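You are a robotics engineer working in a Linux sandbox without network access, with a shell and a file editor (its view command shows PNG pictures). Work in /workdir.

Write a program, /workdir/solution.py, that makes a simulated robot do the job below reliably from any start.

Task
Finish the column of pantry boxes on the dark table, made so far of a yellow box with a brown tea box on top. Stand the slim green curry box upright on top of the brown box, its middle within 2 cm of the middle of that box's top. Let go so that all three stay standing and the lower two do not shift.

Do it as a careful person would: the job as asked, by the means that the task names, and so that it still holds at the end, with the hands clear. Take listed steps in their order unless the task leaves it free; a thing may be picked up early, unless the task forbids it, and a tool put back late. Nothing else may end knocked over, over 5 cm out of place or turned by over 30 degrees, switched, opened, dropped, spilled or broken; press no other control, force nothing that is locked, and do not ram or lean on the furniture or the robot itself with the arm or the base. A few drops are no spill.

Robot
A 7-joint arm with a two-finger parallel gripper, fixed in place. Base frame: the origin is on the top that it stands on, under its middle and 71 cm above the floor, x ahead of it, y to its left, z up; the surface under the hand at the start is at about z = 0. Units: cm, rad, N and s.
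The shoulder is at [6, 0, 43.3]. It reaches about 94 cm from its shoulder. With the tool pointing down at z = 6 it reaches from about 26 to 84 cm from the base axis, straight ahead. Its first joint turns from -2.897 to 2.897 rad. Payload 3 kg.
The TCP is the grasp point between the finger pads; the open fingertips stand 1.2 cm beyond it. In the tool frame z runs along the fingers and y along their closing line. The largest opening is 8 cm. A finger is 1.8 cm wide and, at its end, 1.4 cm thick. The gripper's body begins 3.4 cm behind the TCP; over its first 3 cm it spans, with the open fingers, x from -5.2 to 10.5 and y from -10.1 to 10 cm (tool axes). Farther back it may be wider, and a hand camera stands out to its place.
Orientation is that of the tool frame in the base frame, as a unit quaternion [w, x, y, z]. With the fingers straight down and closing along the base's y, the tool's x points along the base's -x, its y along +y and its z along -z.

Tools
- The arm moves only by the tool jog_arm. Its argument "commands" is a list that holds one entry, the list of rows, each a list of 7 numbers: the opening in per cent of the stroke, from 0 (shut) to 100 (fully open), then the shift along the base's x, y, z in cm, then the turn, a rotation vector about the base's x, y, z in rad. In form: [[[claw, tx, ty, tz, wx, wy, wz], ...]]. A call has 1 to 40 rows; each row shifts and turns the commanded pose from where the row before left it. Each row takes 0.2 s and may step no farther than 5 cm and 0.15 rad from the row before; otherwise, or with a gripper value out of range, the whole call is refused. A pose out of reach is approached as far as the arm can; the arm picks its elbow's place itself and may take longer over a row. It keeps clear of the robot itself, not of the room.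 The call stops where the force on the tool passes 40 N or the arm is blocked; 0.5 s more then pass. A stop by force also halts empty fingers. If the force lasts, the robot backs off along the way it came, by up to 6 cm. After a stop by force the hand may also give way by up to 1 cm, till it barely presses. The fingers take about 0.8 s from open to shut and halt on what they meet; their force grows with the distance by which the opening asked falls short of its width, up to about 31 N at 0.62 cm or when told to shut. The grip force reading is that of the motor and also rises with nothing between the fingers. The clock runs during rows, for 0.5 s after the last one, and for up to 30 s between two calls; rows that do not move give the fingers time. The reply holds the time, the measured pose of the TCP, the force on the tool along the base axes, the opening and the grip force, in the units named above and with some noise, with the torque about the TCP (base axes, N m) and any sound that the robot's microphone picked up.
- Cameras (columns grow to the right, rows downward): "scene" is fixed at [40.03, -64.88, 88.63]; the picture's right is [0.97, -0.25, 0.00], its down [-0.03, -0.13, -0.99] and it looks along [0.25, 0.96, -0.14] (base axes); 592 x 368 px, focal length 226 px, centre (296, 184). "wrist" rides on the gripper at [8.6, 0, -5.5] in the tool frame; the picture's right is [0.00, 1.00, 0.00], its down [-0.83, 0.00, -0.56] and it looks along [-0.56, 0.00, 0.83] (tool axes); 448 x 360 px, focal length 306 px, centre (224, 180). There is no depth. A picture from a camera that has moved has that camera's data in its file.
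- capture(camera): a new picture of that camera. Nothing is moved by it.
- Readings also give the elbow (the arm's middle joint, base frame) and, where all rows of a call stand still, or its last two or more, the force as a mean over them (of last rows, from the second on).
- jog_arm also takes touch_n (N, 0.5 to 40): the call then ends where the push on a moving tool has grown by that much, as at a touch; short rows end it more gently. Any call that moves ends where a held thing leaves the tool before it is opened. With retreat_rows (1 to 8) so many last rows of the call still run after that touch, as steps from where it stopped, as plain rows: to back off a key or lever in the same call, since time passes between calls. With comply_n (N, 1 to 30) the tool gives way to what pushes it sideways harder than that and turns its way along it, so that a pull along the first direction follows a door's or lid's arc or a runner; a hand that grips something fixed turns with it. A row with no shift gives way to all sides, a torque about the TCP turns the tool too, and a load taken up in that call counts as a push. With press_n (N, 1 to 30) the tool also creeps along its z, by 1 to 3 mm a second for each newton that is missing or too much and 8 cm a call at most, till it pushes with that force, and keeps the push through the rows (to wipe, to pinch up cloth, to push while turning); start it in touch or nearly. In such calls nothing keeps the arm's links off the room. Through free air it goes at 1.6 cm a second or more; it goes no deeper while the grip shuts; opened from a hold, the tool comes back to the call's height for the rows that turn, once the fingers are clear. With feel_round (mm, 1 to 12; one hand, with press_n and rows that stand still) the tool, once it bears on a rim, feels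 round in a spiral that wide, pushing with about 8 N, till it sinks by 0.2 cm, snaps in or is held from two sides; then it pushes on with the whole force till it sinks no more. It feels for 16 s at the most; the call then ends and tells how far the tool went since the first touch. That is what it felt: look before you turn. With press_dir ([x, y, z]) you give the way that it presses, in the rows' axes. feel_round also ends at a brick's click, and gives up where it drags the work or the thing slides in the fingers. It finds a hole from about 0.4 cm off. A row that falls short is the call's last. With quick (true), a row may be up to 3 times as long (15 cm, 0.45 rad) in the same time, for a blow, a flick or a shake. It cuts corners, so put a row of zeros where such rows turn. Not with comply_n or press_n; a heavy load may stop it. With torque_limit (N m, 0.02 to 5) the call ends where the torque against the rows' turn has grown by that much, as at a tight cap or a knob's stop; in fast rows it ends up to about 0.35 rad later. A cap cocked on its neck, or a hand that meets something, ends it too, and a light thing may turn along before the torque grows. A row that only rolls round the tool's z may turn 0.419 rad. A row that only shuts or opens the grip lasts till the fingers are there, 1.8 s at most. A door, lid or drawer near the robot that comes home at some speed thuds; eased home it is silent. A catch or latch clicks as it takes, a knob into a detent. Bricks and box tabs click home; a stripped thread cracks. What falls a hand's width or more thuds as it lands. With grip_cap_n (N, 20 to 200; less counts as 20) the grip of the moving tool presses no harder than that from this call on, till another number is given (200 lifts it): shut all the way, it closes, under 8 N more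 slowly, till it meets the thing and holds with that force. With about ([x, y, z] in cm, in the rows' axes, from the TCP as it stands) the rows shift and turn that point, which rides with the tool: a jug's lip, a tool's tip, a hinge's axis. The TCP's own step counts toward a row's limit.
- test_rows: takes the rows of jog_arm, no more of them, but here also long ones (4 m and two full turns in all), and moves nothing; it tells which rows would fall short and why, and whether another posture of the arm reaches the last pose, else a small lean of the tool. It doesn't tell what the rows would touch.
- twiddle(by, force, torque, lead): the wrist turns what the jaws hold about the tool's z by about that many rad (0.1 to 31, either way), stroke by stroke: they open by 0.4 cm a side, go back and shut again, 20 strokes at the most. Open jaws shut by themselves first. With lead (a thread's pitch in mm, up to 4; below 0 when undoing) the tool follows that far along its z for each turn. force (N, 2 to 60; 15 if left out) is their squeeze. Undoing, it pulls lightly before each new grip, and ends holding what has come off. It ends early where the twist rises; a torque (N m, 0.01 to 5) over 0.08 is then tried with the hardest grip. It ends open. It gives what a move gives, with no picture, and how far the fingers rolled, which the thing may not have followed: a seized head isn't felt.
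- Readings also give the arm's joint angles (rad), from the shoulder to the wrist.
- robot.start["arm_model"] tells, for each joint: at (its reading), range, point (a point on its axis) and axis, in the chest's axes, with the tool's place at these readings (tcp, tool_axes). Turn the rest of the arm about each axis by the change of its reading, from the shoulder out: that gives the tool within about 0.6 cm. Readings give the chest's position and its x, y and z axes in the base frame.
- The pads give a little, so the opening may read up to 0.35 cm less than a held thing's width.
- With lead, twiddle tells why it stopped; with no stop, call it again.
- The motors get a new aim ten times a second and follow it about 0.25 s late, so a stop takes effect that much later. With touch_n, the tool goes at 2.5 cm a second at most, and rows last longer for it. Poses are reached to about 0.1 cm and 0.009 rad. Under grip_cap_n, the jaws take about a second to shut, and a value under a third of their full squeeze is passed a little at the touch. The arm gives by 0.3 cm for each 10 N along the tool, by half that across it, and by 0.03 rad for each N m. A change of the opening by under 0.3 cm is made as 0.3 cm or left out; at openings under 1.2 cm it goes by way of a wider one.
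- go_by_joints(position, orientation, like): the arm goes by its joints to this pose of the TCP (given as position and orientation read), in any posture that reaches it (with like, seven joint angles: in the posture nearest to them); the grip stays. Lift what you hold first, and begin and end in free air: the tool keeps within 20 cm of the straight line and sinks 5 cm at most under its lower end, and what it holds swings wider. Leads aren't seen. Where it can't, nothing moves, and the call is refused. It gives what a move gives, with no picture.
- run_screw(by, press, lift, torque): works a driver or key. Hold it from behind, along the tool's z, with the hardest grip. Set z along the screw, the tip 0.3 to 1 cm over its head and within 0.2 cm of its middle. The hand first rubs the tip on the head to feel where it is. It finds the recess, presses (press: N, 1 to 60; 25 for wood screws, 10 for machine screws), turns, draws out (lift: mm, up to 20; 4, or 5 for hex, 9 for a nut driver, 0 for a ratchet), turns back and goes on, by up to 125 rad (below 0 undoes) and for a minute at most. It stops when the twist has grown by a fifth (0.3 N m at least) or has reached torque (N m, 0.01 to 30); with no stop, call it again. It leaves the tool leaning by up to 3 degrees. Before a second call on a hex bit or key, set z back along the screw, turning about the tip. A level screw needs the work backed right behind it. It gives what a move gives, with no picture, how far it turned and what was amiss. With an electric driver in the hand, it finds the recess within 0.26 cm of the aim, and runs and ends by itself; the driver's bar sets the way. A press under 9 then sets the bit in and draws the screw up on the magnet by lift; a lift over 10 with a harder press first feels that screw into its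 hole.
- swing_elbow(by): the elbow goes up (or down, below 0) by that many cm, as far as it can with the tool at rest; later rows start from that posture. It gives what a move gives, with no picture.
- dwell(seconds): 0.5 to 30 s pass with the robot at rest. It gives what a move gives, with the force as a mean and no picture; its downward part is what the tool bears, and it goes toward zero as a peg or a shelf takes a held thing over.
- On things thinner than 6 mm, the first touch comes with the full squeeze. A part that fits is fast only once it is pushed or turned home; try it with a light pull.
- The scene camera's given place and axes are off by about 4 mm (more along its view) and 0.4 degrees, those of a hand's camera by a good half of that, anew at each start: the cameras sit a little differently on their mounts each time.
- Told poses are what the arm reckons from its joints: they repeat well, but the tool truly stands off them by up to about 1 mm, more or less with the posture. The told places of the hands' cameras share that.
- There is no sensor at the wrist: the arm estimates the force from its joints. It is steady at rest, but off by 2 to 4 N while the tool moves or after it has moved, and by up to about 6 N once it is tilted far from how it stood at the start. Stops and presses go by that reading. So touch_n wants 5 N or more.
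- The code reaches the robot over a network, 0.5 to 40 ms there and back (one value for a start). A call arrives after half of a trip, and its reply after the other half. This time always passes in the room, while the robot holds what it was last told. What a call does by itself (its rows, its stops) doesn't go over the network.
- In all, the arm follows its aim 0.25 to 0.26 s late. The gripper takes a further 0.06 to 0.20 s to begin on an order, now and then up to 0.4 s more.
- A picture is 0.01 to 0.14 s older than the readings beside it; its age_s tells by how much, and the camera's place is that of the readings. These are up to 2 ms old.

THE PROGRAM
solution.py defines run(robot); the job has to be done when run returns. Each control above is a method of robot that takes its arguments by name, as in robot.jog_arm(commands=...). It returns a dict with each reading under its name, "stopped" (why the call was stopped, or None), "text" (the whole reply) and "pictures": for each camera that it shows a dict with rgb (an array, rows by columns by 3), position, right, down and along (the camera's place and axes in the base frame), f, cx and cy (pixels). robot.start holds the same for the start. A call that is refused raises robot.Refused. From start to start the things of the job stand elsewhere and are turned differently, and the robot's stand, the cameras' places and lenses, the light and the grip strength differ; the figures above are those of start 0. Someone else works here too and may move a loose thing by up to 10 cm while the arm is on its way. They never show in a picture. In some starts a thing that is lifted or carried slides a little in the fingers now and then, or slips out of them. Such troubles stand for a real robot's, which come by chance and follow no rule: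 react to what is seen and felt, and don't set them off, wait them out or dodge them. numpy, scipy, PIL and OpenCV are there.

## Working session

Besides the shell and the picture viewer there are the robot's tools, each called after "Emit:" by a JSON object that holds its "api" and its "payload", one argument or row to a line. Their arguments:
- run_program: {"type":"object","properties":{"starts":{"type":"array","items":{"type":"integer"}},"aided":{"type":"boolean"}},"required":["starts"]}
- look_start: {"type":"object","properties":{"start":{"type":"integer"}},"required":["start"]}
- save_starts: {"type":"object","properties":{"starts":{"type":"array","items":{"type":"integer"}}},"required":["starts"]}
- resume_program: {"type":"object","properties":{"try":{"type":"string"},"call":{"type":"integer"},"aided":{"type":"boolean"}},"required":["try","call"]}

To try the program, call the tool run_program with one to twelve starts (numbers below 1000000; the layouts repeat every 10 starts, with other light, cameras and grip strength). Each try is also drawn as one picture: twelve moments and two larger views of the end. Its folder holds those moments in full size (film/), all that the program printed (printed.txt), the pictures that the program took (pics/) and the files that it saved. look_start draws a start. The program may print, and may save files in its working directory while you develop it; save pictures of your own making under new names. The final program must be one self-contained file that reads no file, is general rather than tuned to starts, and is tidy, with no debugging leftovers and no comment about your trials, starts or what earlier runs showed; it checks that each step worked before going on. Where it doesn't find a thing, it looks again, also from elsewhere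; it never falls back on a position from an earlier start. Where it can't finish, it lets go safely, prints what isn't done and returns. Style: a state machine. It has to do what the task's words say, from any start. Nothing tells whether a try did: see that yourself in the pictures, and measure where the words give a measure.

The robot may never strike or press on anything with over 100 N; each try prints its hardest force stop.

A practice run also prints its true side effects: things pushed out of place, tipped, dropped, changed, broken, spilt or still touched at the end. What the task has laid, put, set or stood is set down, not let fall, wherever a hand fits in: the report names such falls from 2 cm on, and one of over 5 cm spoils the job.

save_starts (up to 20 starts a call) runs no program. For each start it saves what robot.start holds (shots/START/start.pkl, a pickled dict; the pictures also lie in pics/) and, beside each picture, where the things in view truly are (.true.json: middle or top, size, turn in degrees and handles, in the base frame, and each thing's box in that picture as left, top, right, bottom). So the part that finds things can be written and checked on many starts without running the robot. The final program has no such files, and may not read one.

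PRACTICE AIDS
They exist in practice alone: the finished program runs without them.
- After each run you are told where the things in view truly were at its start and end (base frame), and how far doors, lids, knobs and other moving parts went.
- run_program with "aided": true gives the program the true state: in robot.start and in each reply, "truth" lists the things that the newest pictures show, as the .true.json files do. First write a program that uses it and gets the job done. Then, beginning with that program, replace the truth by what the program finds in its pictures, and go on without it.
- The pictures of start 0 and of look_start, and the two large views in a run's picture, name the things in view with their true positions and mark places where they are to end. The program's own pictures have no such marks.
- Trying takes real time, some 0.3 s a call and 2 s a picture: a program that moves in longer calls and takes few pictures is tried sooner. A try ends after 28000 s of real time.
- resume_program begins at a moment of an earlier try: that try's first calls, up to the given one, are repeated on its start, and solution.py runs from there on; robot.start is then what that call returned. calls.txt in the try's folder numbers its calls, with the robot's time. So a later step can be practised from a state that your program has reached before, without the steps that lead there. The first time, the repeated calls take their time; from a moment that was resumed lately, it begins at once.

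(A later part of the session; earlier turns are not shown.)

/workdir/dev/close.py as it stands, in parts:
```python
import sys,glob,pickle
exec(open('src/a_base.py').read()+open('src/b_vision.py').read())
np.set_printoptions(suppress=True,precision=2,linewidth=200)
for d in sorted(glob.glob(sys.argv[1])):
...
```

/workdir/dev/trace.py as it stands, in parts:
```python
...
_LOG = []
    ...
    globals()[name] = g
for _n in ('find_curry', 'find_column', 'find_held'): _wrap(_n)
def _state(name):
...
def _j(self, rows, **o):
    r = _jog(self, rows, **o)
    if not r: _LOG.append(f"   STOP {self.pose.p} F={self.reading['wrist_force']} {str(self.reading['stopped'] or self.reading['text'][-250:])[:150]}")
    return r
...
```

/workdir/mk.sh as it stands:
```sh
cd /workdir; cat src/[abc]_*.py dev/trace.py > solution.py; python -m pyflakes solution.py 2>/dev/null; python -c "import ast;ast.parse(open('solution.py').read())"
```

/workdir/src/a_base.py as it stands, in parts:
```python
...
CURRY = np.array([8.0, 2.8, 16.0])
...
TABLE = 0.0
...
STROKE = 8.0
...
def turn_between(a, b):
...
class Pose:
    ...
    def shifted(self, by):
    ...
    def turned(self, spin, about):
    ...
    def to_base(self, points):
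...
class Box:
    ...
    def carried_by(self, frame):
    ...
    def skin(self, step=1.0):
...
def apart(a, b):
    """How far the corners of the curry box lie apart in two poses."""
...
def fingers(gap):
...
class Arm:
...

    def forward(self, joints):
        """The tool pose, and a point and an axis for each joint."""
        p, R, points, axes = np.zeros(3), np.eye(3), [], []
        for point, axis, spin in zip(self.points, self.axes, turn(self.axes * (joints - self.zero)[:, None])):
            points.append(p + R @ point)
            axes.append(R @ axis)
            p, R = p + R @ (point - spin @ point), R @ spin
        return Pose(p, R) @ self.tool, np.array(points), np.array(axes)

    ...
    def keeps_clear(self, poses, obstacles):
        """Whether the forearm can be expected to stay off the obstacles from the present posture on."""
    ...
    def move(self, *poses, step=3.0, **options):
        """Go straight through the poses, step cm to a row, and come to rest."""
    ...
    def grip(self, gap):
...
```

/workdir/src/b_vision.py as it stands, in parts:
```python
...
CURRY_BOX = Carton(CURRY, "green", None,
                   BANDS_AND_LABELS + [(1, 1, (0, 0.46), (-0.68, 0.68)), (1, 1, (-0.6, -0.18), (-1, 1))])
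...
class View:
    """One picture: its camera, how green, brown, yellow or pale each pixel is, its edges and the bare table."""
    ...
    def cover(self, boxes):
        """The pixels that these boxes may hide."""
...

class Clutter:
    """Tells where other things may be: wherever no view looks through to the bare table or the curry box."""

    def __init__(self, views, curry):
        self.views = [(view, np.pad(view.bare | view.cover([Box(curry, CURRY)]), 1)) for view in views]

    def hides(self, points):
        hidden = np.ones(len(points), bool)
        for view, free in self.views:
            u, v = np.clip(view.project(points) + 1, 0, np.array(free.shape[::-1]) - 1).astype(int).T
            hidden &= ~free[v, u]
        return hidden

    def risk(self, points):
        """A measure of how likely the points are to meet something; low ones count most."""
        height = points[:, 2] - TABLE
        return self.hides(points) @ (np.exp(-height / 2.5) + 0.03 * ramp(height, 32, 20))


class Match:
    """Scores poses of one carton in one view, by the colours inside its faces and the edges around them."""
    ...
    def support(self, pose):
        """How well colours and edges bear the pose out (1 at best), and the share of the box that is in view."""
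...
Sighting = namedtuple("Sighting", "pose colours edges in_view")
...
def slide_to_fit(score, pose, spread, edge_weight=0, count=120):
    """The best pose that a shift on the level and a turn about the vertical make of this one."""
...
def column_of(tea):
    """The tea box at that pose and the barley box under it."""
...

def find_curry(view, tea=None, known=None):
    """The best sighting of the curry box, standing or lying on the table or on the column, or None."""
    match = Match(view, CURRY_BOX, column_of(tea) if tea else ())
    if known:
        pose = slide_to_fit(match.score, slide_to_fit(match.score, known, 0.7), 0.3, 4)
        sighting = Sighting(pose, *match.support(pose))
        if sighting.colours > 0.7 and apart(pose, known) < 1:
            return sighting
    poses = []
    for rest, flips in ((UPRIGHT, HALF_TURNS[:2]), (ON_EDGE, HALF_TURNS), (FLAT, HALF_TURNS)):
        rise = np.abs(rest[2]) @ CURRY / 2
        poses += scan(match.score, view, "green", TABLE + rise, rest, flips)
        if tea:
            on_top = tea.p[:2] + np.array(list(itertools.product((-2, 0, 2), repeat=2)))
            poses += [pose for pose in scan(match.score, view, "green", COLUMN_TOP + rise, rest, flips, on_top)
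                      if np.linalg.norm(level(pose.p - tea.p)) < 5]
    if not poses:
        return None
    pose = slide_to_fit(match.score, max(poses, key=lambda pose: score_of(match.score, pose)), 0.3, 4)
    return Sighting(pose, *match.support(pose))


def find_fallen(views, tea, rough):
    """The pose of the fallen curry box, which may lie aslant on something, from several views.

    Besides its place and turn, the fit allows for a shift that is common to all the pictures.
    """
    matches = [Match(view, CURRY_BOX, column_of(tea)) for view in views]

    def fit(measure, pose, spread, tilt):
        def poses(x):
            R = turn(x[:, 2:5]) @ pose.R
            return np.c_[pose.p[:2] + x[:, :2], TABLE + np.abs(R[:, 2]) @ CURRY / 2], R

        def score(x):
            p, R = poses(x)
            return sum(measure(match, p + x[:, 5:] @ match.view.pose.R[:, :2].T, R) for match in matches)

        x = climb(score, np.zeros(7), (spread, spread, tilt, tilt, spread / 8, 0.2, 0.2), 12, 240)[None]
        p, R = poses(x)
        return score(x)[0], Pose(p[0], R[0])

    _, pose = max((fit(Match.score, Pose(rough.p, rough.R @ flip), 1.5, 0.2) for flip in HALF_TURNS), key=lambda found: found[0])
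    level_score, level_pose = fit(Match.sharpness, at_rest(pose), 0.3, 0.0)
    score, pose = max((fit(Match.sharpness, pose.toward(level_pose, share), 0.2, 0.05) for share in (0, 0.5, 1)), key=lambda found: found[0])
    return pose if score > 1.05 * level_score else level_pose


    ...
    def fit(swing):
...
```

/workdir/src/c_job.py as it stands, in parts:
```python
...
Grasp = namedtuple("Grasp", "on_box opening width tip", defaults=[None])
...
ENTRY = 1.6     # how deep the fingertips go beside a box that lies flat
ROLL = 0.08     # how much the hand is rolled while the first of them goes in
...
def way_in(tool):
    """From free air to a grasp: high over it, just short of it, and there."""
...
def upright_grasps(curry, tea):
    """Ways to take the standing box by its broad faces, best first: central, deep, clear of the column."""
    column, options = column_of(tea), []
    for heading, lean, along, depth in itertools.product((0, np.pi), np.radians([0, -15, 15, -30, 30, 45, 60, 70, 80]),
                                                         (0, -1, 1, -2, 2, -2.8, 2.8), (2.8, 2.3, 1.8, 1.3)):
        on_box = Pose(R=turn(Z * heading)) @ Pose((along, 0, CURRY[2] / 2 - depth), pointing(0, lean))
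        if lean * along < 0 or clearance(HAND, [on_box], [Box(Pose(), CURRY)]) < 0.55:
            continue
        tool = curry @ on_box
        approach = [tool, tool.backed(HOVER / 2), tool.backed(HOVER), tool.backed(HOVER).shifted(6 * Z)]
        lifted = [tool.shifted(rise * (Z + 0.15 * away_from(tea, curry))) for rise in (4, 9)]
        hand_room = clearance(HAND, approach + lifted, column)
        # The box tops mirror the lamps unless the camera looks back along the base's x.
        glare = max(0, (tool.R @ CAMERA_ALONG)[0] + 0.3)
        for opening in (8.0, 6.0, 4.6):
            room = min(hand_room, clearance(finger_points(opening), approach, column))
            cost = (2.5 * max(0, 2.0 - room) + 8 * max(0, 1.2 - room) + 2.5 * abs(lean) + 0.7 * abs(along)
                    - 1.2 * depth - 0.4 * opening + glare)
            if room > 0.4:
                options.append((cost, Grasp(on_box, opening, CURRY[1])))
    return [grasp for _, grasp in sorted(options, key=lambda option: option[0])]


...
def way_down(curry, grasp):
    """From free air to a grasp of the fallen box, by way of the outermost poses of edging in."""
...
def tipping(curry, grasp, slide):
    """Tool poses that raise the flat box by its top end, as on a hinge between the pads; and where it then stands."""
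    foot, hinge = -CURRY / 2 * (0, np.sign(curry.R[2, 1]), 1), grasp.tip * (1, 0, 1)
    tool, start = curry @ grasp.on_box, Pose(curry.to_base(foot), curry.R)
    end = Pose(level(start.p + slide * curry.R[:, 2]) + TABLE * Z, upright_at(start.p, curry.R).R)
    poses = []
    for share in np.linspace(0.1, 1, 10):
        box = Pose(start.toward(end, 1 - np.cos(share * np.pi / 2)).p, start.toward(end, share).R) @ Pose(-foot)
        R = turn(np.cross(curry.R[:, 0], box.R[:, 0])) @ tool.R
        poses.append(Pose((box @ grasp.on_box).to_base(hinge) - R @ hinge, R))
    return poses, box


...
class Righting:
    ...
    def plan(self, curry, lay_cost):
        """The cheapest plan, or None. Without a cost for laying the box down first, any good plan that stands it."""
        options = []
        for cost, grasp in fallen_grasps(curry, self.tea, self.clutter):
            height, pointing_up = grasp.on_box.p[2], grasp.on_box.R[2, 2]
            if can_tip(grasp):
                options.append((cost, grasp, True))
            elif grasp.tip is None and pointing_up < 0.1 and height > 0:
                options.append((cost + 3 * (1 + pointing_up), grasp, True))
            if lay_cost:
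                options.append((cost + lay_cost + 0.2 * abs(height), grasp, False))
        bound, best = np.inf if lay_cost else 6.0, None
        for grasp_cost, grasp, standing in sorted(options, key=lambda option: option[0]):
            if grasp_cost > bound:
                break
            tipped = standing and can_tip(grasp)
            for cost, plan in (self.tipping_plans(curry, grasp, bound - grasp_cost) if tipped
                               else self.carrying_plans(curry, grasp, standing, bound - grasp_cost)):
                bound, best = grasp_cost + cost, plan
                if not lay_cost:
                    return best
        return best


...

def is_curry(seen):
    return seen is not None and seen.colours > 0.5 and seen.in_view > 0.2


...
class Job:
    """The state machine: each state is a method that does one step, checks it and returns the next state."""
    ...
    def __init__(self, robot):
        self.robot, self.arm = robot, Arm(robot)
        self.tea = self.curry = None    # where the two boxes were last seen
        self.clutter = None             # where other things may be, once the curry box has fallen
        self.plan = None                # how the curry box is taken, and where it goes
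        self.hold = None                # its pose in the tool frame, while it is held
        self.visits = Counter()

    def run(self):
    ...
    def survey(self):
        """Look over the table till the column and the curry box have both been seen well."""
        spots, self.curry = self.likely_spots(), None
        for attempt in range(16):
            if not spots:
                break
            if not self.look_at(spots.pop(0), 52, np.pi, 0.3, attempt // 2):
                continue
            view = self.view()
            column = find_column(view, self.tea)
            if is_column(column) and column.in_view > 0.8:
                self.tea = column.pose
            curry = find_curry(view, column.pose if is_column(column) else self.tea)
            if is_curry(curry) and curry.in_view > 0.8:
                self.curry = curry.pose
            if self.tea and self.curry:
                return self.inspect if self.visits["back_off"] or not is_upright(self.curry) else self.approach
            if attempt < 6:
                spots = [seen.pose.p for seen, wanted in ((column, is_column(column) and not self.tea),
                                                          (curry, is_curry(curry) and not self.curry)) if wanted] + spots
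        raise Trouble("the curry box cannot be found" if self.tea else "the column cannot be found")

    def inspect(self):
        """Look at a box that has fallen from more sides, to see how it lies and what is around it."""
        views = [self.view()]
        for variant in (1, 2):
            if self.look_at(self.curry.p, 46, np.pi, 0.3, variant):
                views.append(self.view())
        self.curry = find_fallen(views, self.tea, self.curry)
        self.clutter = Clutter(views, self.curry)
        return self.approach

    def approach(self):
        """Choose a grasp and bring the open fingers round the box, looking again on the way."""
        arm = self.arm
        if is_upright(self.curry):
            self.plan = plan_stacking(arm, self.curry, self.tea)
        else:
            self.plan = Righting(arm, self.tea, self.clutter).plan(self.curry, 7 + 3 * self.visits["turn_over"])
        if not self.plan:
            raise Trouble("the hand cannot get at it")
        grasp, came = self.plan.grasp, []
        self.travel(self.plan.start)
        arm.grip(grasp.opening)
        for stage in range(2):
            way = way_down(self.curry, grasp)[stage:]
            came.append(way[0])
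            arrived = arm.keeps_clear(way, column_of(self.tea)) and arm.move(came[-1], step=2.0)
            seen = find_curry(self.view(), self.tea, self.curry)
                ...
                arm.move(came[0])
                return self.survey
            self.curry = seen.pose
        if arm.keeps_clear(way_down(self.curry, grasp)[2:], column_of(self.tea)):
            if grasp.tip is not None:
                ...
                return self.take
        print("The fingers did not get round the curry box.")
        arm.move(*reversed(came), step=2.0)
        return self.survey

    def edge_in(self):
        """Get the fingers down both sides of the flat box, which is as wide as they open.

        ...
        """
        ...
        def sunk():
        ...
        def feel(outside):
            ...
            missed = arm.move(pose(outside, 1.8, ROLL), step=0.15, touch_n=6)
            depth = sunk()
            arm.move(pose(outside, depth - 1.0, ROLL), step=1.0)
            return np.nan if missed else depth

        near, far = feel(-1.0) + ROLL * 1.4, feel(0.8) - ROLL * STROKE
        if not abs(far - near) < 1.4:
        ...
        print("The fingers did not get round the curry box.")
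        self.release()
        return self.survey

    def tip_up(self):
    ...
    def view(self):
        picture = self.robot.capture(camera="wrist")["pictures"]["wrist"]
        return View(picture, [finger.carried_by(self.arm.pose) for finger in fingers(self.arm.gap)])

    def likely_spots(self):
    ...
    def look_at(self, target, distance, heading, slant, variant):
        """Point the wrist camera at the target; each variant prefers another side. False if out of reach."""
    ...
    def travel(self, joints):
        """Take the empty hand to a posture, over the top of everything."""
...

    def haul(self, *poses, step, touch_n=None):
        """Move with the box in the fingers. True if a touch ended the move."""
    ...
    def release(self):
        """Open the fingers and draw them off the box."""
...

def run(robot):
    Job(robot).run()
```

```bash
cd /workdir; python - <<'E'
import re
p='src/b_vision.py'; s=open(p).read()
old=s[s.index('def find_curry(view'):s.index('    poses = []\n    for rest, flips')]
new='''def follow_curry(view, tea, known):
    """A sighting of the curry box at or near the pose in which it was last seen."""
    match = Match(view, CURRY_BOX, column_of(tea) if tea else ())
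    pose = slide_to_fit(match.score, slide_to_fit(match.score, known, 0.7), 0.3, 4)
    return Sighting(pose, *match.support(pose))


def find_curry(view, tea=None, known=None):
    """The best sighting of the curry box, standing or lying on the table or on the column, or None."""
    sighting = known and follow_curry(view, tea, known)
    if sighting and sighting.colours > 0.7 and apart(sighting.pose, known) < 1:
        return sighting
    match = Match(view, CURRY_BOX, column_of(tea) if tea else ())
'''
s=s.replace(old,new); open(p,'w').write(s)

p='src/c_job.py'; s=open(p).read()
old=s[s.index('            arrived = arm.keeps_clear(way, column_of'):s.index('            self.curry = seen.pose\n        if arm.keeps_clear')]
new='''            if not (arm.keeps_clear(way, column_of(self.tea)) and arm.move(came[-1], step=2.0)):
                print("The arm does not get to the curry box this way.")
                arm.move(came[0])
                return self.survey
            seen = follow_curry(self.view(), self.tea, self.curry)
            if not is_curry(seen, 0.25) or apart(seen.pose, self.curry) > 1.2:
                print("The curry box is not where it was seen before.")
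                arm.move(came[0])
                return self.survey
'''
s=s.replace(old,new)
s=s.replace('''def is_curry(seen):
    return seen is not None and seen.colours > 0.5 and''','''def is_curry(seen, colours=0.5):
    return seen is not None and seen.colours > colours and''')
old=s[s.index('        near, far = feel(-1.0)'):s.index('        depth = sunk()\n        self.curry = arm.pose.shifted((depth')]
new='''        near, far = feel(-1.0) + ROLL, feel(0.8) - ROLL * STROKE
        if not abs(far - near) < 1.4:
            print("The top of the curry box was not felt where it was seen.")
            arm.move(*way_in(self.curry @ grasp.on_box)[1::-1], step=2.0)
            return self.survey
        across = np.cross(np.sign(grasp.tip[1]) * pose(0, 0, 0).R[:, 1], -up)
        slope = (near - far) / STROKE if abs(near - far) > 0.2 else 0
        self.curry = self.curry.turned(slope * across, pose(0, 0, 0).to_base(grasp.tip)).shifted(-near * up)
        arm.move(pose(0.8, -0.6, ROLL), pose(0.8, 0.33, ROLL), step=0.3)
        for outside in (-0.4, -0.6, -0.8):
            arm.move(pose(outside, 0.33, ROLL), step=0.3)
            spin = turn_between(self.curry.R, follow_curry(self.view(), self.tea, self.curry).pose.R)
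            self.curry = self.curry.turned(np.clip(spin @ up, -0.1, 0.1) * up, arm.pose.to_base(grasp.tip))
            free = arm.reading
            arm.move(pose(outside, 0.33, ROLL), pose(outside - 0.12, 0.33, 0), pose(outside - 0.12, 0.5, 0), step=0.1)
            if np.subtract(arm.reading["moment"], free["moment"]) @ across < 0.4:
                break
        for _ in range(9):
            if sunk() > ENTRY - 0.15 or np.subtract(arm.reading["wrist_force"], free["wrist_force"]) @ up > 23:
                break
            arm.move(pose(outside - 0.12, sunk() + 0.35, 0), step=0.1)
'''
s=s.replace(old,new); open(p,'w').write(s)

p='dev/trace.py'; s=open(p).read()
s=s.replace("('find_curry', 'find_column', 'find_held')","('find_curry', 'find_column', 'find_held', 'follow_curry')")
s=s.replace("""    if not r: _LOG""","""    import sys
    if sys._getframe(2).f_code.co_name in ('edge_in','tip_up','twist_off'): _LOG.append(f"    jog {self.pose.p} y{self.pose.R[:,1]*100} F={self.reading['wrist_force']} M={self.reading['moment']} g={self.gap}")
    if not r: _LOG""")
s=s.replace("def run(robot):\n","def run(robot):\n    Job.MOST_VISITS = 7\n")
open(p,'w').write(s)
E
sh mk.sh; python -c "import solution"
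```

```text
(no output)
```

Emit:
{"api": "resume_program", "payload": {
  "try": "059_start36",
  "call": 123,
  "aided": true
}}

```text
start 36: the program ran to its end; ended at 472 s after 142 calls; force stops 1, the hardest at 40 N; side effects: curry tipped; picture: runs/061_start36/film.png
truly, at the start (base frame, cm): curry roux box middle [18.8, 60.9, 8.0], turned 180.0 degrees; roasted tea box middle [30.0, 50.0, 21.0], turned 180.0 degrees
truly, at the end (base frame, cm): curry roux box middle [22.1, 35.6, 1.4], turned -135.0 degrees; roasted tea box middle [30.2, 50.0, 21.0], turned -177.0 degrees; barley tea box middle [30.2, 49.9, 7.5], turned -177.0 degrees; measuring jug middle [0.0, 31.8, 6.0], turned 90.0 degrees; rice ball plunger middle [6.7, 43.1, 2.5], turned 90.0 degrees; rice cooker cancel key middle [-13.6, 34.8, 16.8], slid to -0.0 (shut 0.0, open 0.2); rice cooker start key middle [-13.6, 45.2, 16.8], slid to -0.0 (shut 0.0, open 0.2); rice ball mould middle [1.8, 53.0, 2.0], turned 90.0 degrees
truly, parts that move: dumpling press leaf turns from 0 (shut) to 180 (open) degrees: -0 at the start, -0 to -0 on the way, -0 at the end; rice cooker cancel key slides from 0 (shut) to 2 (open) mm: -0 at the start, -0 to -0 on the way, -0 at the end; rice cooker start key slides from 0 (shut) to 2 (open) mm: -0 at the start, -0 to -0 on the way, -0 at the end
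The curry box is not where it was seen before.
The curry box is not where it was seen before.
The curry box is not where it was seen before.
The curry box is not where it was seen before.
The curry box is not where it was seen before.
The curry box is not where it was seen before.
The curry box is not where it was seen before.
Not done: the curry box is not standing on the column, because the step 'survey' keeps failing.
```

```bash
cd /workdir; head -c 9000 runs/061_start36/trace.txt | cut -c1-220
```

```text
survey t=236.2 tcp=[25.21 29.49 49.74] gap=8.0 j=[ 0.73 -0.66 -0.15  2.66  0.86  1.35  1.19]
  pic 0 scene ['[22.1, 35.6, 1.4] yaw-135.0 tilt90']
   find_curry [21.59 36.23  1.4 ] rot[85. 35. 35.] c0.78 e0.41 v0.45
   find_column [29.78 50.48 21.  ] rot[ 0.  0. -2.] c0.55 e0.80 v1.00
  pic 1 wrist ['[22.1, 35.6, 1.4] yaw-135.0 tilt90']
   find_column [30.08 50.18 21.  ] rot[0. 0. 3.] c0.79 e0.74 v1.00
   find_curry [21.71 36.05  1.4 ] rot[85. 36. 36.] c0.78 e0.77 v1.00
inspect t=244.9 tcp=[34.4  43.4  53.12] gap=8.0 j=[ 1.08 -0.22 -0.01  2.11 -0.28  1.13 -1.96]
  pic 2 wrist ['[22.1, 35.6, 1.4] yaw-135.0 tilt90']
  pic 3 wrist ['[22.1, 35.6, 1.4] yaw-135.0 tilt90']
  pic 4 wrist ['[22.1, 35.6, 1.4] yaw-135.0 tilt90']
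   find_fallen [21.86 35.8   1.8 ] top[ 0.7  -0.71  0.04] front[-0.04  0.02  1.  ]
approach t=255.9 tcp=[27.68 32.49 48.99] gap=8.0 j=[ 1.04 -0.52  0.07  2.44 -0.27  1.25 -1.41]
   PLAN (([ 0.  ,  1.29, -0.18]), ([ 0.  , -0.87, -0.5 ]), ([0.9, 4. , 1.2]), 'goal', ([22. , 36. ,  1.4]), ([ 0.7 , -0.71,  0.  ]), ([0., 0., 1.]), 9.0, None, ([ 0.94, -0.43,  0.  ,  2.75,  0.66,  0.84, -1.86]), ([ 1.11
  pic 5 wrist ['[22.1, 35.6, 1.4] yaw-135.0 tilt90']
   follow_curry [21.58 35.52  1.8 ] rot[84. 29. 32.] c-0.85 e0.00 v0.00
survey t=271.9 tcp=[23.4  34.08 35.98] gap=8.0 j=[ 0.95 -0.43 -0.01  2.75  0.67  0.83 -1.86]
  pic 6 scene ['[22.1, 35.6, 1.4] yaw-135.0 tilt90']
   find_curry [21.54 36.32  1.4 ] rot[85. 34. 34.] c0.74 e0.41 v0.45
  pic 7 wrist ['[22.1, 35.6, 1.4] yaw-135.0 tilt90']
   find_column [30.09 50.19 21.  ] rot[0. 0. 3.] c0.79 e0.74 v1.00
   find_curry [21.73 36.1   1.4 ] rot[85. 35. 35.] c0.78 e0.77 v1.00
inspect t=276.2 tcp=[34.53 43.25 53.12] gap=8.0 j=[ 1.01 -0.22  0.05  2.11 -0.27  1.13 -1.98]
  pic 8 wrist ['[22.1, 35.6, 1.4] yaw-135.0 tilt90']
  pic 9 wrist ['[22.1, 35.6, 1.4] yaw-135.0 tilt90']
  pic 10 wrist ['[22.1, 35.6, 1.4] yaw-135.0 tilt90']
   find_fallen [21.84 35.81  1.8 ] top[ 0.7  -0.71  0.04] front[-0.04  0.02  1.  ]
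approach t=287.6 tcp=[27.7  32.48 49.01] gap=8.0 j=[ 1.04 -0.52  0.07  2.44 -0.28  1.25 -1.41]
   PLAN (([ 0.  ,  1.29, -0.18]), ([ 0.  , -0.87, -0.5 ]), ([0.9, 4. , 1.2]), 'goal', ([22. , 36. ,  1.4]), ([ 0.7 , -0.71,  0.  ]), ([0., 0., 1.]), 9.0, None, ([ 0.95, -0.43,  0.  ,  2.75,  0.66,  0.84, -1.86]), ([ 1.11
  pic 11 wrist ['[22.1, 35.6, 1.4] yaw-135.0 tilt90']
   follow_curry [22.21 35.76  1.8 ] rot[85. 27. 30.] c-0.07 e0.00 v0.00
survey t=303.4 tcp=[23.4  34.16 36.03] gap=8.0 j=[ 0.95 -0.43  0.    2.75  0.67  0.84 -1.87]
  pic 12 scene ['[22.1, 35.6, 1.4] yaw-135.0 tilt90']
   find_curry [21.58 36.34  1.4 ] rot[85. 34. 34.] c0.74 e0.41 v0.45
  pic 13 wrist ['[22.1, 35.6, 1.4] yaw-135.0 tilt90']
   find_column [30.1  50.22 21.  ] rot[0. 0. 3.] c0.78 e0.74 v1.00
   find_curry [21.73 36.11  1.4 ] rot[85. 36. 36.] c0.78 e0.77 v1.00
inspect t=307.6 tcp=[34.57 43.28 53.12] gap=8.0 j=[ 1.01 -0.22  0.05  2.11 -0.27  1.13 -1.97]
  pic 14 wrist ['[22.1, 35.6, 1.4] yaw-135.0 tilt90']
  pic 15 wrist ['[22.1, 35.6, 1.4] yaw-135.0 tilt90']
  pic 16 wrist ['[22.1, 35.6, 1.4] yaw-135.0 tilt90']
   find_fallen [21.84 35.82  1.79] top[ 0.7  -0.71  0.04] front[-0.04  0.02  1.  ]
approach t=319.3 tcp=[27.66 32.55 49.  ] gap=8.0 j=[ 1.04 -0.52  0.07  2.44 -0.28  1.24 -1.41]
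   PLAN (([ 0.  ,  1.29, -0.18]), ([ 0.  , -0.87, -0.5 ]), ([0.9, 4. , 1.2]), 'goal', ([26. , 34. ,  1.4]), ([ 0.7 , -0.71,  0.  ]), ([0., 0., 1.]), 9.0, None, ([ 0.94, -0.43,  0.  ,  2.75,  0.66,  0.84, -1.86]), ([ 0.97
  pic 17 wrist ['[22.1, 35.6, 1.4] yaw-135.0 tilt90']
   follow_curry [21.49 35.44  1.79] rot[84. 29. 31.] c-0.40 e0.00 v0.00
survey t=339.6 tcp=[23.37 34.13 35.9 ] gap=8.0 j=[ 0.95 -0.43  0.    2.75  0.66  0.83 -1.86]
  pic 18 scene ['[22.1, 35.6, 1.4] yaw-135.0 tilt90']
   find_curry [21.55 36.32  1.4 ] rot[85. 34. 34.] c0.74 e0.41 v0.45
  pic 19 wrist ['[22.1, 35.6, 1.4] yaw-135.0 tilt90']
   find_column [30.06 50.18 21.  ] rot[0. 0. 3.] c0.78 e0.74 v1.00
   find_curry [21.7 36.1  1.4] rot[85. 35. 35.] c0.78 e0.77 v1.00
inspect t=343.7 tcp=[34.52 43.27 53.15] gap=8.0 j=[ 1.01 -0.22  0.05  2.11 -0.27  1.13 -1.98]
  pic 20 wrist ['[22.1, 35.6, 1.4] yaw-135.0 tilt90']
  pic 21 wrist ['[22.1, 35.6, 1.4] yaw-135.0 tilt90']
  pic 22 wrist ['[22.1, 35.6, 1.4] yaw-135.0 tilt90']
   find_fallen [21.85 35.79  1.81] top[ 0.7  -0.71  0.04] front[-0.04  0.02  1.  ]
approach t=355.6 tcp=[27.67 32.55 48.98] gap=8.0 j=[ 1.04 -0.52  0.06  2.44 -0.28  1.25 -1.41]
   PLAN (([ 0.  ,  1.29, -0.18]), ([ 0.  , -0.87, -0.5 ]), ([0.9, 4. , 1.2]), 'goal', ([22. , 36. ,  1.4]), ([ 0.7 , -0.71,  0.  ]), ([0., 0., 1.]), 9.0, None, ([ 0.95, -0.43,  0.  ,  2.75,  0.66,  0.84, -1.86]), ([ 1.11
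  pic 23 wrist ['[22.1, 35.6, 1.4] yaw-135.0 tilt90']
   follow_curry [21.54 35.5   1.81] rot[84. 29. 31.] c-0.71 e0.00 v0.00
survey t=370.4 tcp=[23.5  34.03 36.08] gap=8.0 j=[ 0.94 -0.43 -0.    2.75  0.65  0.84 -1.86]
  pic 24 scene ['[22.1, 35.6, 1.4] yaw-135.0 tilt90']
   find_curry [21.58 36.33  1.4 ] rot[85. 34. 34.] c0.74 e0.41 v0.45
  pic 25 wrist ['[22.1, 35.6, 1.4] yaw-135.0 tilt90']
   find_column [30.07 50.18 21.  ] rot[0. 0. 3.] c0.79 e0.74 v1.00
   find_curry [21.71 36.11  1.4 ] rot[85. 35. 35.] c0.77 e0.76 v1.00
inspect t=374.4 tcp=[34.55 43.27 53.12] gap=8.0 j=[ 1.02 -0.22  0.04  2.11 -0.27  1.13 -1.98]
  pic 26 wrist ['[22.1, 35.6, 1.4] yaw-135.0 tilt90']
  pic 27 wrist ['[22.1, 35.6, 1.4] yaw-135.0 tilt90']
  pic 28 wrist ['[22.1, 35.6, 1.4] yaw-135.0 tilt90']
   find_fallen [21.85 35.8   1.82] top[ 0.7  -0.71  0.05] front[-0.04  0.02  1.  ]
approach t=385.3 tcp=[27.69 32.54 48.99] gap=8.0 j=[ 1.04 -0.52  0.06  2.44 -0.28  1.25 -1.41]
   PLAN (([ 0.  ,  1.29, -0.18]), ([ 0.  , -0.87, -0.5 ]), ([0.9, 4. , 1.2]), 'goal', ([22. , 36. ,  1.4]), ([ 0.7 , -0.71,  0.  ]), ([0., 0., 1.]), 9.0, None, ([ 0.95, -0.43,  0.  ,  2.75,  0.65,  0.84, -1.85]), ([ 1.11
  pic 29 wrist ['[22.1, 35.6, 1.4] yaw-135.0 tilt90']
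   follow_curry [21.45 35.51  1.82] rot[84. 28. 30.] c-0.81 e0.00 v0.00
survey t=400.6 tcp=[23.47 34.16 35.99] gap=8.0 j=[ 0.94 -0.43  0.01  2.75  0.65  0.84 -1.85]
  pic 30 scene ['[22.1, 35.6, 1.4] yaw-135.0 tilt90']
   find_curry [21.55 36.32  1.4 ] rot[85. 34. 34.] c0.74 e0.41 v0.45
  pic 31 wrist ['[22.1, 35.6, 1.4] yaw-135.0 tilt90']
   find_column [30.1  50.19 21.  ] rot[0. 0. 3.] c0.79 e0.74 v1.00
   find_curry [21.74 36.12  1.4 ] rot[85. 35. 35.] c0.78 e0.77 v1.00
inspect t=404.8 tcp=[34.54 43.26 53.12] gap=8.0 j=[ 1.01 -0.22  0.06  2.11 -0.27  1.13 -1.98]
  pic 32 wrist ['[22.1, 35.6, 1.4] yaw-135.0 tilt90']
  pic 33 wrist ['[22.1, 35.6, 1.4] yaw-135.0 tilt90']
  pic 34 wrist ['[22.1, 35.6, 1.4] yaw-135.0 tilt90']
   find_fallen [21.87 35.79  1.8 ] top[ 0.7  -0.71  0.04] front[-0.04  0.02  1.  ]
approach t=416.0 tcp=[27.69 32.55 49.04] gap=8.0 j=[ 1.04 -0.52  0.06  2.44 -0.28  1.25 -1.41]
   PLAN (([ 0.  ,  1.29, -0.18]), ([ 0.  , -0.87, -0.5 ]), ([0.9, 4. , 1.2]), 'goal', ([26. , 34. ,  1.4]), ([ 0.7 , -0.71,  0.  ]), ([0., 0., 1.]), 9.0, None, ([ 0.94, -0.43,  0.  ,  2.75,  0.66,  0.84, -1.86]), ([ 0.97
  pic 35 wrist ['[22.1, 35.6, 1.4] yaw-135.0 tilt90']
   follow_curry [21.71 35.69  1.8 ] rot[83. 32. 35.] c0.00 e0.00 v0.00
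survey t=437.8 tcp=[23.43 34.1  35.99] gap=8.0 j=[ 0.95 -0.43 -0.01  2.75  0.66  0.84 -1.86]
  pic 36 scene ['[22.1, 35.6, 1.4] yaw-135.0 tilt90']
   find_curry [21.58 36.34  1.4 ] rot[85. 34. 34.] c0.74 e0.41 v0.45
  pic 37 wrist ['[22.1, 35.6, 1.4] yaw-135.0 tilt90']
   find_column [30.09 50.17 21.  ] rot[0. 0. 3.] c0.79 e0.75 v1.00
   find_curry [21.73 36.09  1.4 ] rot[85. 36. 36.] c0.78 e0.77 v1.00
inspect t=442.0 tcp=[34.57 43.27 53.15] gap=8.0 j=[ 1.01 -0.22  0.05  2.11 -0.27  1.13 -1.98]
  pic 38 wrist ['[22.1, 35.6, 1.4] yaw-135.0 tilt90']
  pic 39 wrist ['[22.1, 35.6, 1.4] yaw-135.0 tilt90']
  pic 40 wrist ['[22.1, 35.6, 1.4] yaw-135.0 tilt90']
   find_fallen [21.84 35.81  1.79] top[ 0.7  -0.71  0.04] front[-0.04  0.02  1.  ]
approach t=453.1 tcp=[27.69 32.53 48.97] gap=8.0 j=[ 1.04 -0.52  0.06  2.44 -0.28  1.24 -1.41]
   PLAN (([ 0.  ,  1.29, -0.18]), ([ 0.  , -0.87, -0.5 ]), ([0.9, 4. , 1.2]), 'goal', ([22. , 36. ,  1.4]), ([ 0.7 , -0.71,  0.  ]), ([0., 0., 1.]), 9.0, None, ([ 0.94, -0.43,  0.  ,  2.75,  0.66,  0.84, -1.86]), ([ 1.11
  pic 41 wrist ['[22.1, 35.6, 1.4] yaw-135.0 tilt90']
   follow_curry [21.54 35.63  1.79] rot[84. 30. 32.] c-0.83 e0.00 v0.00
let_go t=470.9 tcp=[23.4  34.1  36.07] gap=8.0 j=[ 0.94 -0.44  0.01  2.75  0.66  0.84 -1.86]
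```

```bash
cd /workdir; python - <<'E'
p='src/b_vision.py'; s=open(p).read()
old=s[s.index('class Clutter:'):s.index('    def hides(self')]
new='''class Clutter:
    """Tells where other things may be: wherever no view looks through to the bare table or to these boxes."""

    def __init__(self, views, boxes=()):
        self.views = [(view, np.pad(view.bare | view.cover(boxes), 1)) for view in views]

'''
s=s.replace(old,new)
s=s.replace('''def find_fallen(views, tea, rough):
    """The pose of the fallen curry box, which may lie aslant on something, from several views.
''','''def find_fallen(views, tea, rough, before):
    """The pose of the fallen curry box from several views. It may lie aslant, unless the table there was bare before.
''')
s=s.replace('''    score, pose = max((fit(Match.sharpness, pose.toward''','''    footprint = Box(level_pose, CURRY - 1).skin(0.5) * (1, 1, 0) + TABLE * Z
    if before.hides(footprint).mean() < 0.02 and apart(pose, level_pose) < 3:
        return level_pose
    score, pose = max((fit(Match.sharpness, pose.toward''')
open(p,'w').write(s)

p='src/c_job.py'; s=open(p).read()
s=s.replace('''        views = [self.view()]
        for variant in (1, 2):
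            if self.look_at(self.curry.p, 46, np.pi, 0.3, variant):
                views.append(self.view())
        self.curry = find_fallen(views, self.tea, self.curry)
        self.clutter = Clutter(views, self.curry)
''','''        views = self.views[-1:]
        for variant in (1, 2):
            if self.look_at(self.curry.p, 46, np.pi, 0.3, variant):
                views.append(self.view())
        self.curry = find_fallen(views, self.tea, self.curry, Clutter(self.views))
        self.clutter = Clutter(views, [Box(self.curry, CURRY)])
''')
s=s.replace('''        return View(picture, [finger.carried_by(self.arm.pose) for finger in fingers(self.arm.gap)])
''','''        view = View(picture, [finger.carried_by(self.arm.pose) for finger in fingers(self.arm.gap)])
        self.views = self.views[-40:] + [view]
        return view
''')
s=s.replace('''        self.clutter = None             #''','''        self.views = []                 # the wrist camera's latest pictures
        self.clutter = None             #''')
s=s.replace('''            seen = follow_curry(self.view(), self.tea, self.curry)
            if not is_curry(seen, 0.25) or''','''            view = self.view()
            if Match(view, CURRY_BOX).support(self.curry)[2] < 0.3:
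                continue
            seen = follow_curry(view, self.tea, self.curry)
            if not is_curry(seen, 0.25) or''')
open(p,'w').write(s)
E
grep -n "margin\|def plan\|upright_grasps\|options.append" src/c_job.py src/a_base.py
```

```text
src/c_job.py:43:def upright_grasps(curry, tea):
src/c_job.py:62:                options.append((cost, Grasp(on_box, opening, CURRY[1])))
src/c_job.py:154:def plan_stacking(arm, curry, tea):
src/c_job.py:156:    for grasp in upright_grasps(curry, tea):
src/c_job.py:196:                options.append((cost + 0.3 * self.clutter.risk(tool.to_base(hand))
src/c_job.py:243:    def plan(self, curry, lay_cost):
src/c_job.py:249:                options.append((cost, grasp, True))
src/c_job.py:251:                options.append((cost + 3 * (1 + pointing_up), grasp, True))
src/c_job.py:253:                options.append((cost + lay_cost + 0.2 * abs(height), grasp, False))
src/a_base.py:210:        self.margin = 1.5   # room that plans leave round the forearm
src/a_base.py:266:                if joints is None or self.forearm_room(joints, obstacles) < self.margin:
src/a_base.py:281:                self.margin += 1.0
```

```bash
cd /workdir; python - <<'E'
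p='src/a_base.py'; s=open(p).read()
s=s.replace('''        self.margin = 1.5   # room that plans leave round the forearm
''','''        self.margin = 1.5   # room that plans leave round the forearm
        self.failed = []    # tool poses of grasps that did not come off
''')
s=s.replace('''    def forward(self, joints):''','''    def distrust(self, tool):
        """A cost for each grasp like this one that has failed."""
        return 2.0 * sum(np.linalg.norm(tool.p - other.p) < 1.5 and np.linalg.norm(turn_between(tool.R, other.R)) < 0.2
                         for other in self.failed)

    def forward(self, joints):''')
open(p,'w').write(s)

p='src/c_job.py'; s=open(p).read()
s=s.replace('''"""Ways to take the standing box by its broad faces, best first: central, deep, clear of the column."""
    column, options = column_of(tea), []''','''"""Ways to take the standing box by its broad faces, each with a cost: central, deep and clear ones cost least."""
    column = column_of(tea)''')
s=s.replace('''                options.append((cost, Grasp(on_box, opening, CURRY[1])))
    return [grasp for _, grasp in sorted(options, key=lambda option: option[0])]
''','''                yield cost, Grasp(on_box, opening, CURRY[1])
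''')
s=s.replace('''    for grasp in upright_grasps(curry, tea):
''','''    for _, grasp in sorted(upright_grasps(curry, tea), key=lambda option: option[0] + arm.distrust(curry @ option[1].on_box)):
''')
s=s.replace('''            height, pointing_up = grasp.on_box.p[2], grasp.on_box.R[2, 2]
''','''            height, pointing_up = grasp.on_box.p[2], grasp.on_box.R[2, 2]
            cost += self.arm.distrust(curry @ grasp.on_box)
''')
old=s[s.index('        grasp, came = self.plan.grasp, []'):s.index('    def edge_in(self)')]
new='''        grasp, column = self.plan.grasp, column_of(self.tea)
        self.travel(self.plan.start)
        arm.grip(grasp.opening)
        for stage in range(2):
            way = way_down(self.curry, grasp)[stage:]
            if not (arm.keeps_clear(way, column) and arm.move(way[0], step=2.0)):
                return self.withdraw("The arm does not get to the curry box this way.", stage)
            view = self.view()
            if Match(view, CURRY_BOX).support(self.curry)[2] > 0.3:
                seen = follow_curry(view, self.tea, self.curry)
                if not is_curry(seen, 0.25) or apart(seen.pose, self.curry) > 1.2:
                    return self.withdraw("The curry box is not where it was seen before.", stage)
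                self.curry = seen.pose
        if not arm.keeps_clear(way_down(self.curry, grasp)[2:], column):
            return self.withdraw("The arm does not get to the curry box this way.", 1)
        if grasp.tip is not None:
            return self.edge_in
        if arm.move(self.curry @ grasp.on_box, step=0.5, touch_n=8):
            return self.take
        return self.withdraw("The fingers did not get round the curry box.", 2)

'''
s=s.replace(old,new)
s=s.replace('''            print("The top of the curry box was not felt where it was seen.")
            arm.move(*way_in(self.curry @ grasp.on_box)[1::-1], step=2.0)
            return self.survey
''','''            return self.withdraw("The top of the curry box was not felt where it was seen.", 2)
''')
s=s.replace('''        print("The fingers did not get round the curry box.")
        self.release()
        return self.survey
''','''        self.release()
        return self.withdraw("The fingers did not get round the curry box.", 0)
''')
s=s.replace('''    def haul(self''','''    def withdraw(self, reason, stages):
        """Give the grasp up, and go back by so many stages of the way in. Returns the next state."""
        print(reason)
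        tool = self.curry @ self.plan.grasp.on_box
        self.arm.failed.append(tool)
        self.arm.move(self.arm.pose, *reversed(way_in(tool)[:stages]), step=2.0)
        return self.survey

    def haul(self''')
open(p,'w').write(s)
E
sh mk.sh; python -c "import solution"
```

```text
(no output)
```

Emit:
{"api": "resume_program", "payload": {
  "try": "059_start36",
  "call": 123,
  "aided": true
}}

```text
start 36: the program ran to its end; ended at 873 s after 315 calls; force stops 4, the hardest at 44 N; side effects: curry tipped; picture: runs/062_start36/film.png
truly, at the start (base frame, cm): curry roux box middle [18.8, 60.9, 8.0], turned 180.0 degrees; roasted tea box middle [30.0, 50.0, 21.0], turned 180.0 degrees
truly, at the end (base frame, cm): curry roux box middle [19.4, 37.1, 1.4], turned -130.0 degrees; roasted tea box middle [30.2, 50.0, 21.0], turned -177.0 degrees; barley tea box middle [30.2, 49.9, 7.5], turned -177.0 degrees; measuring jug middle [0.0, 31.8, 6.0], turned 90.0 degrees; rice ball plunger middle [6.7, 43.1, 2.5], turned 90.0 degrees; rice cooker cancel key middle [-13.6, 34.8, 16.8], slid to -0.0 (shut 0.0, open 0.2)
truly, parts that move: rice cooker cancel key slides from 0 (shut) to 2 (open) mm: -0 at the start, -0 to -0 on the way, -0 at the end; rice cooker start key slides from 0 (shut) to 2 (open) mm: -0 at the start, -0 to -0 on the way, -0 at the end
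The curry box is not where it was seen before.
The fingers have not taken the curry box well.
The fingers did not get round the curry box.
The fingers did not get round the curry box.
The curry box is not where it was seen before.
Not done: the curry box is not standing on the column, because the step 'survey' keeps failing.
```

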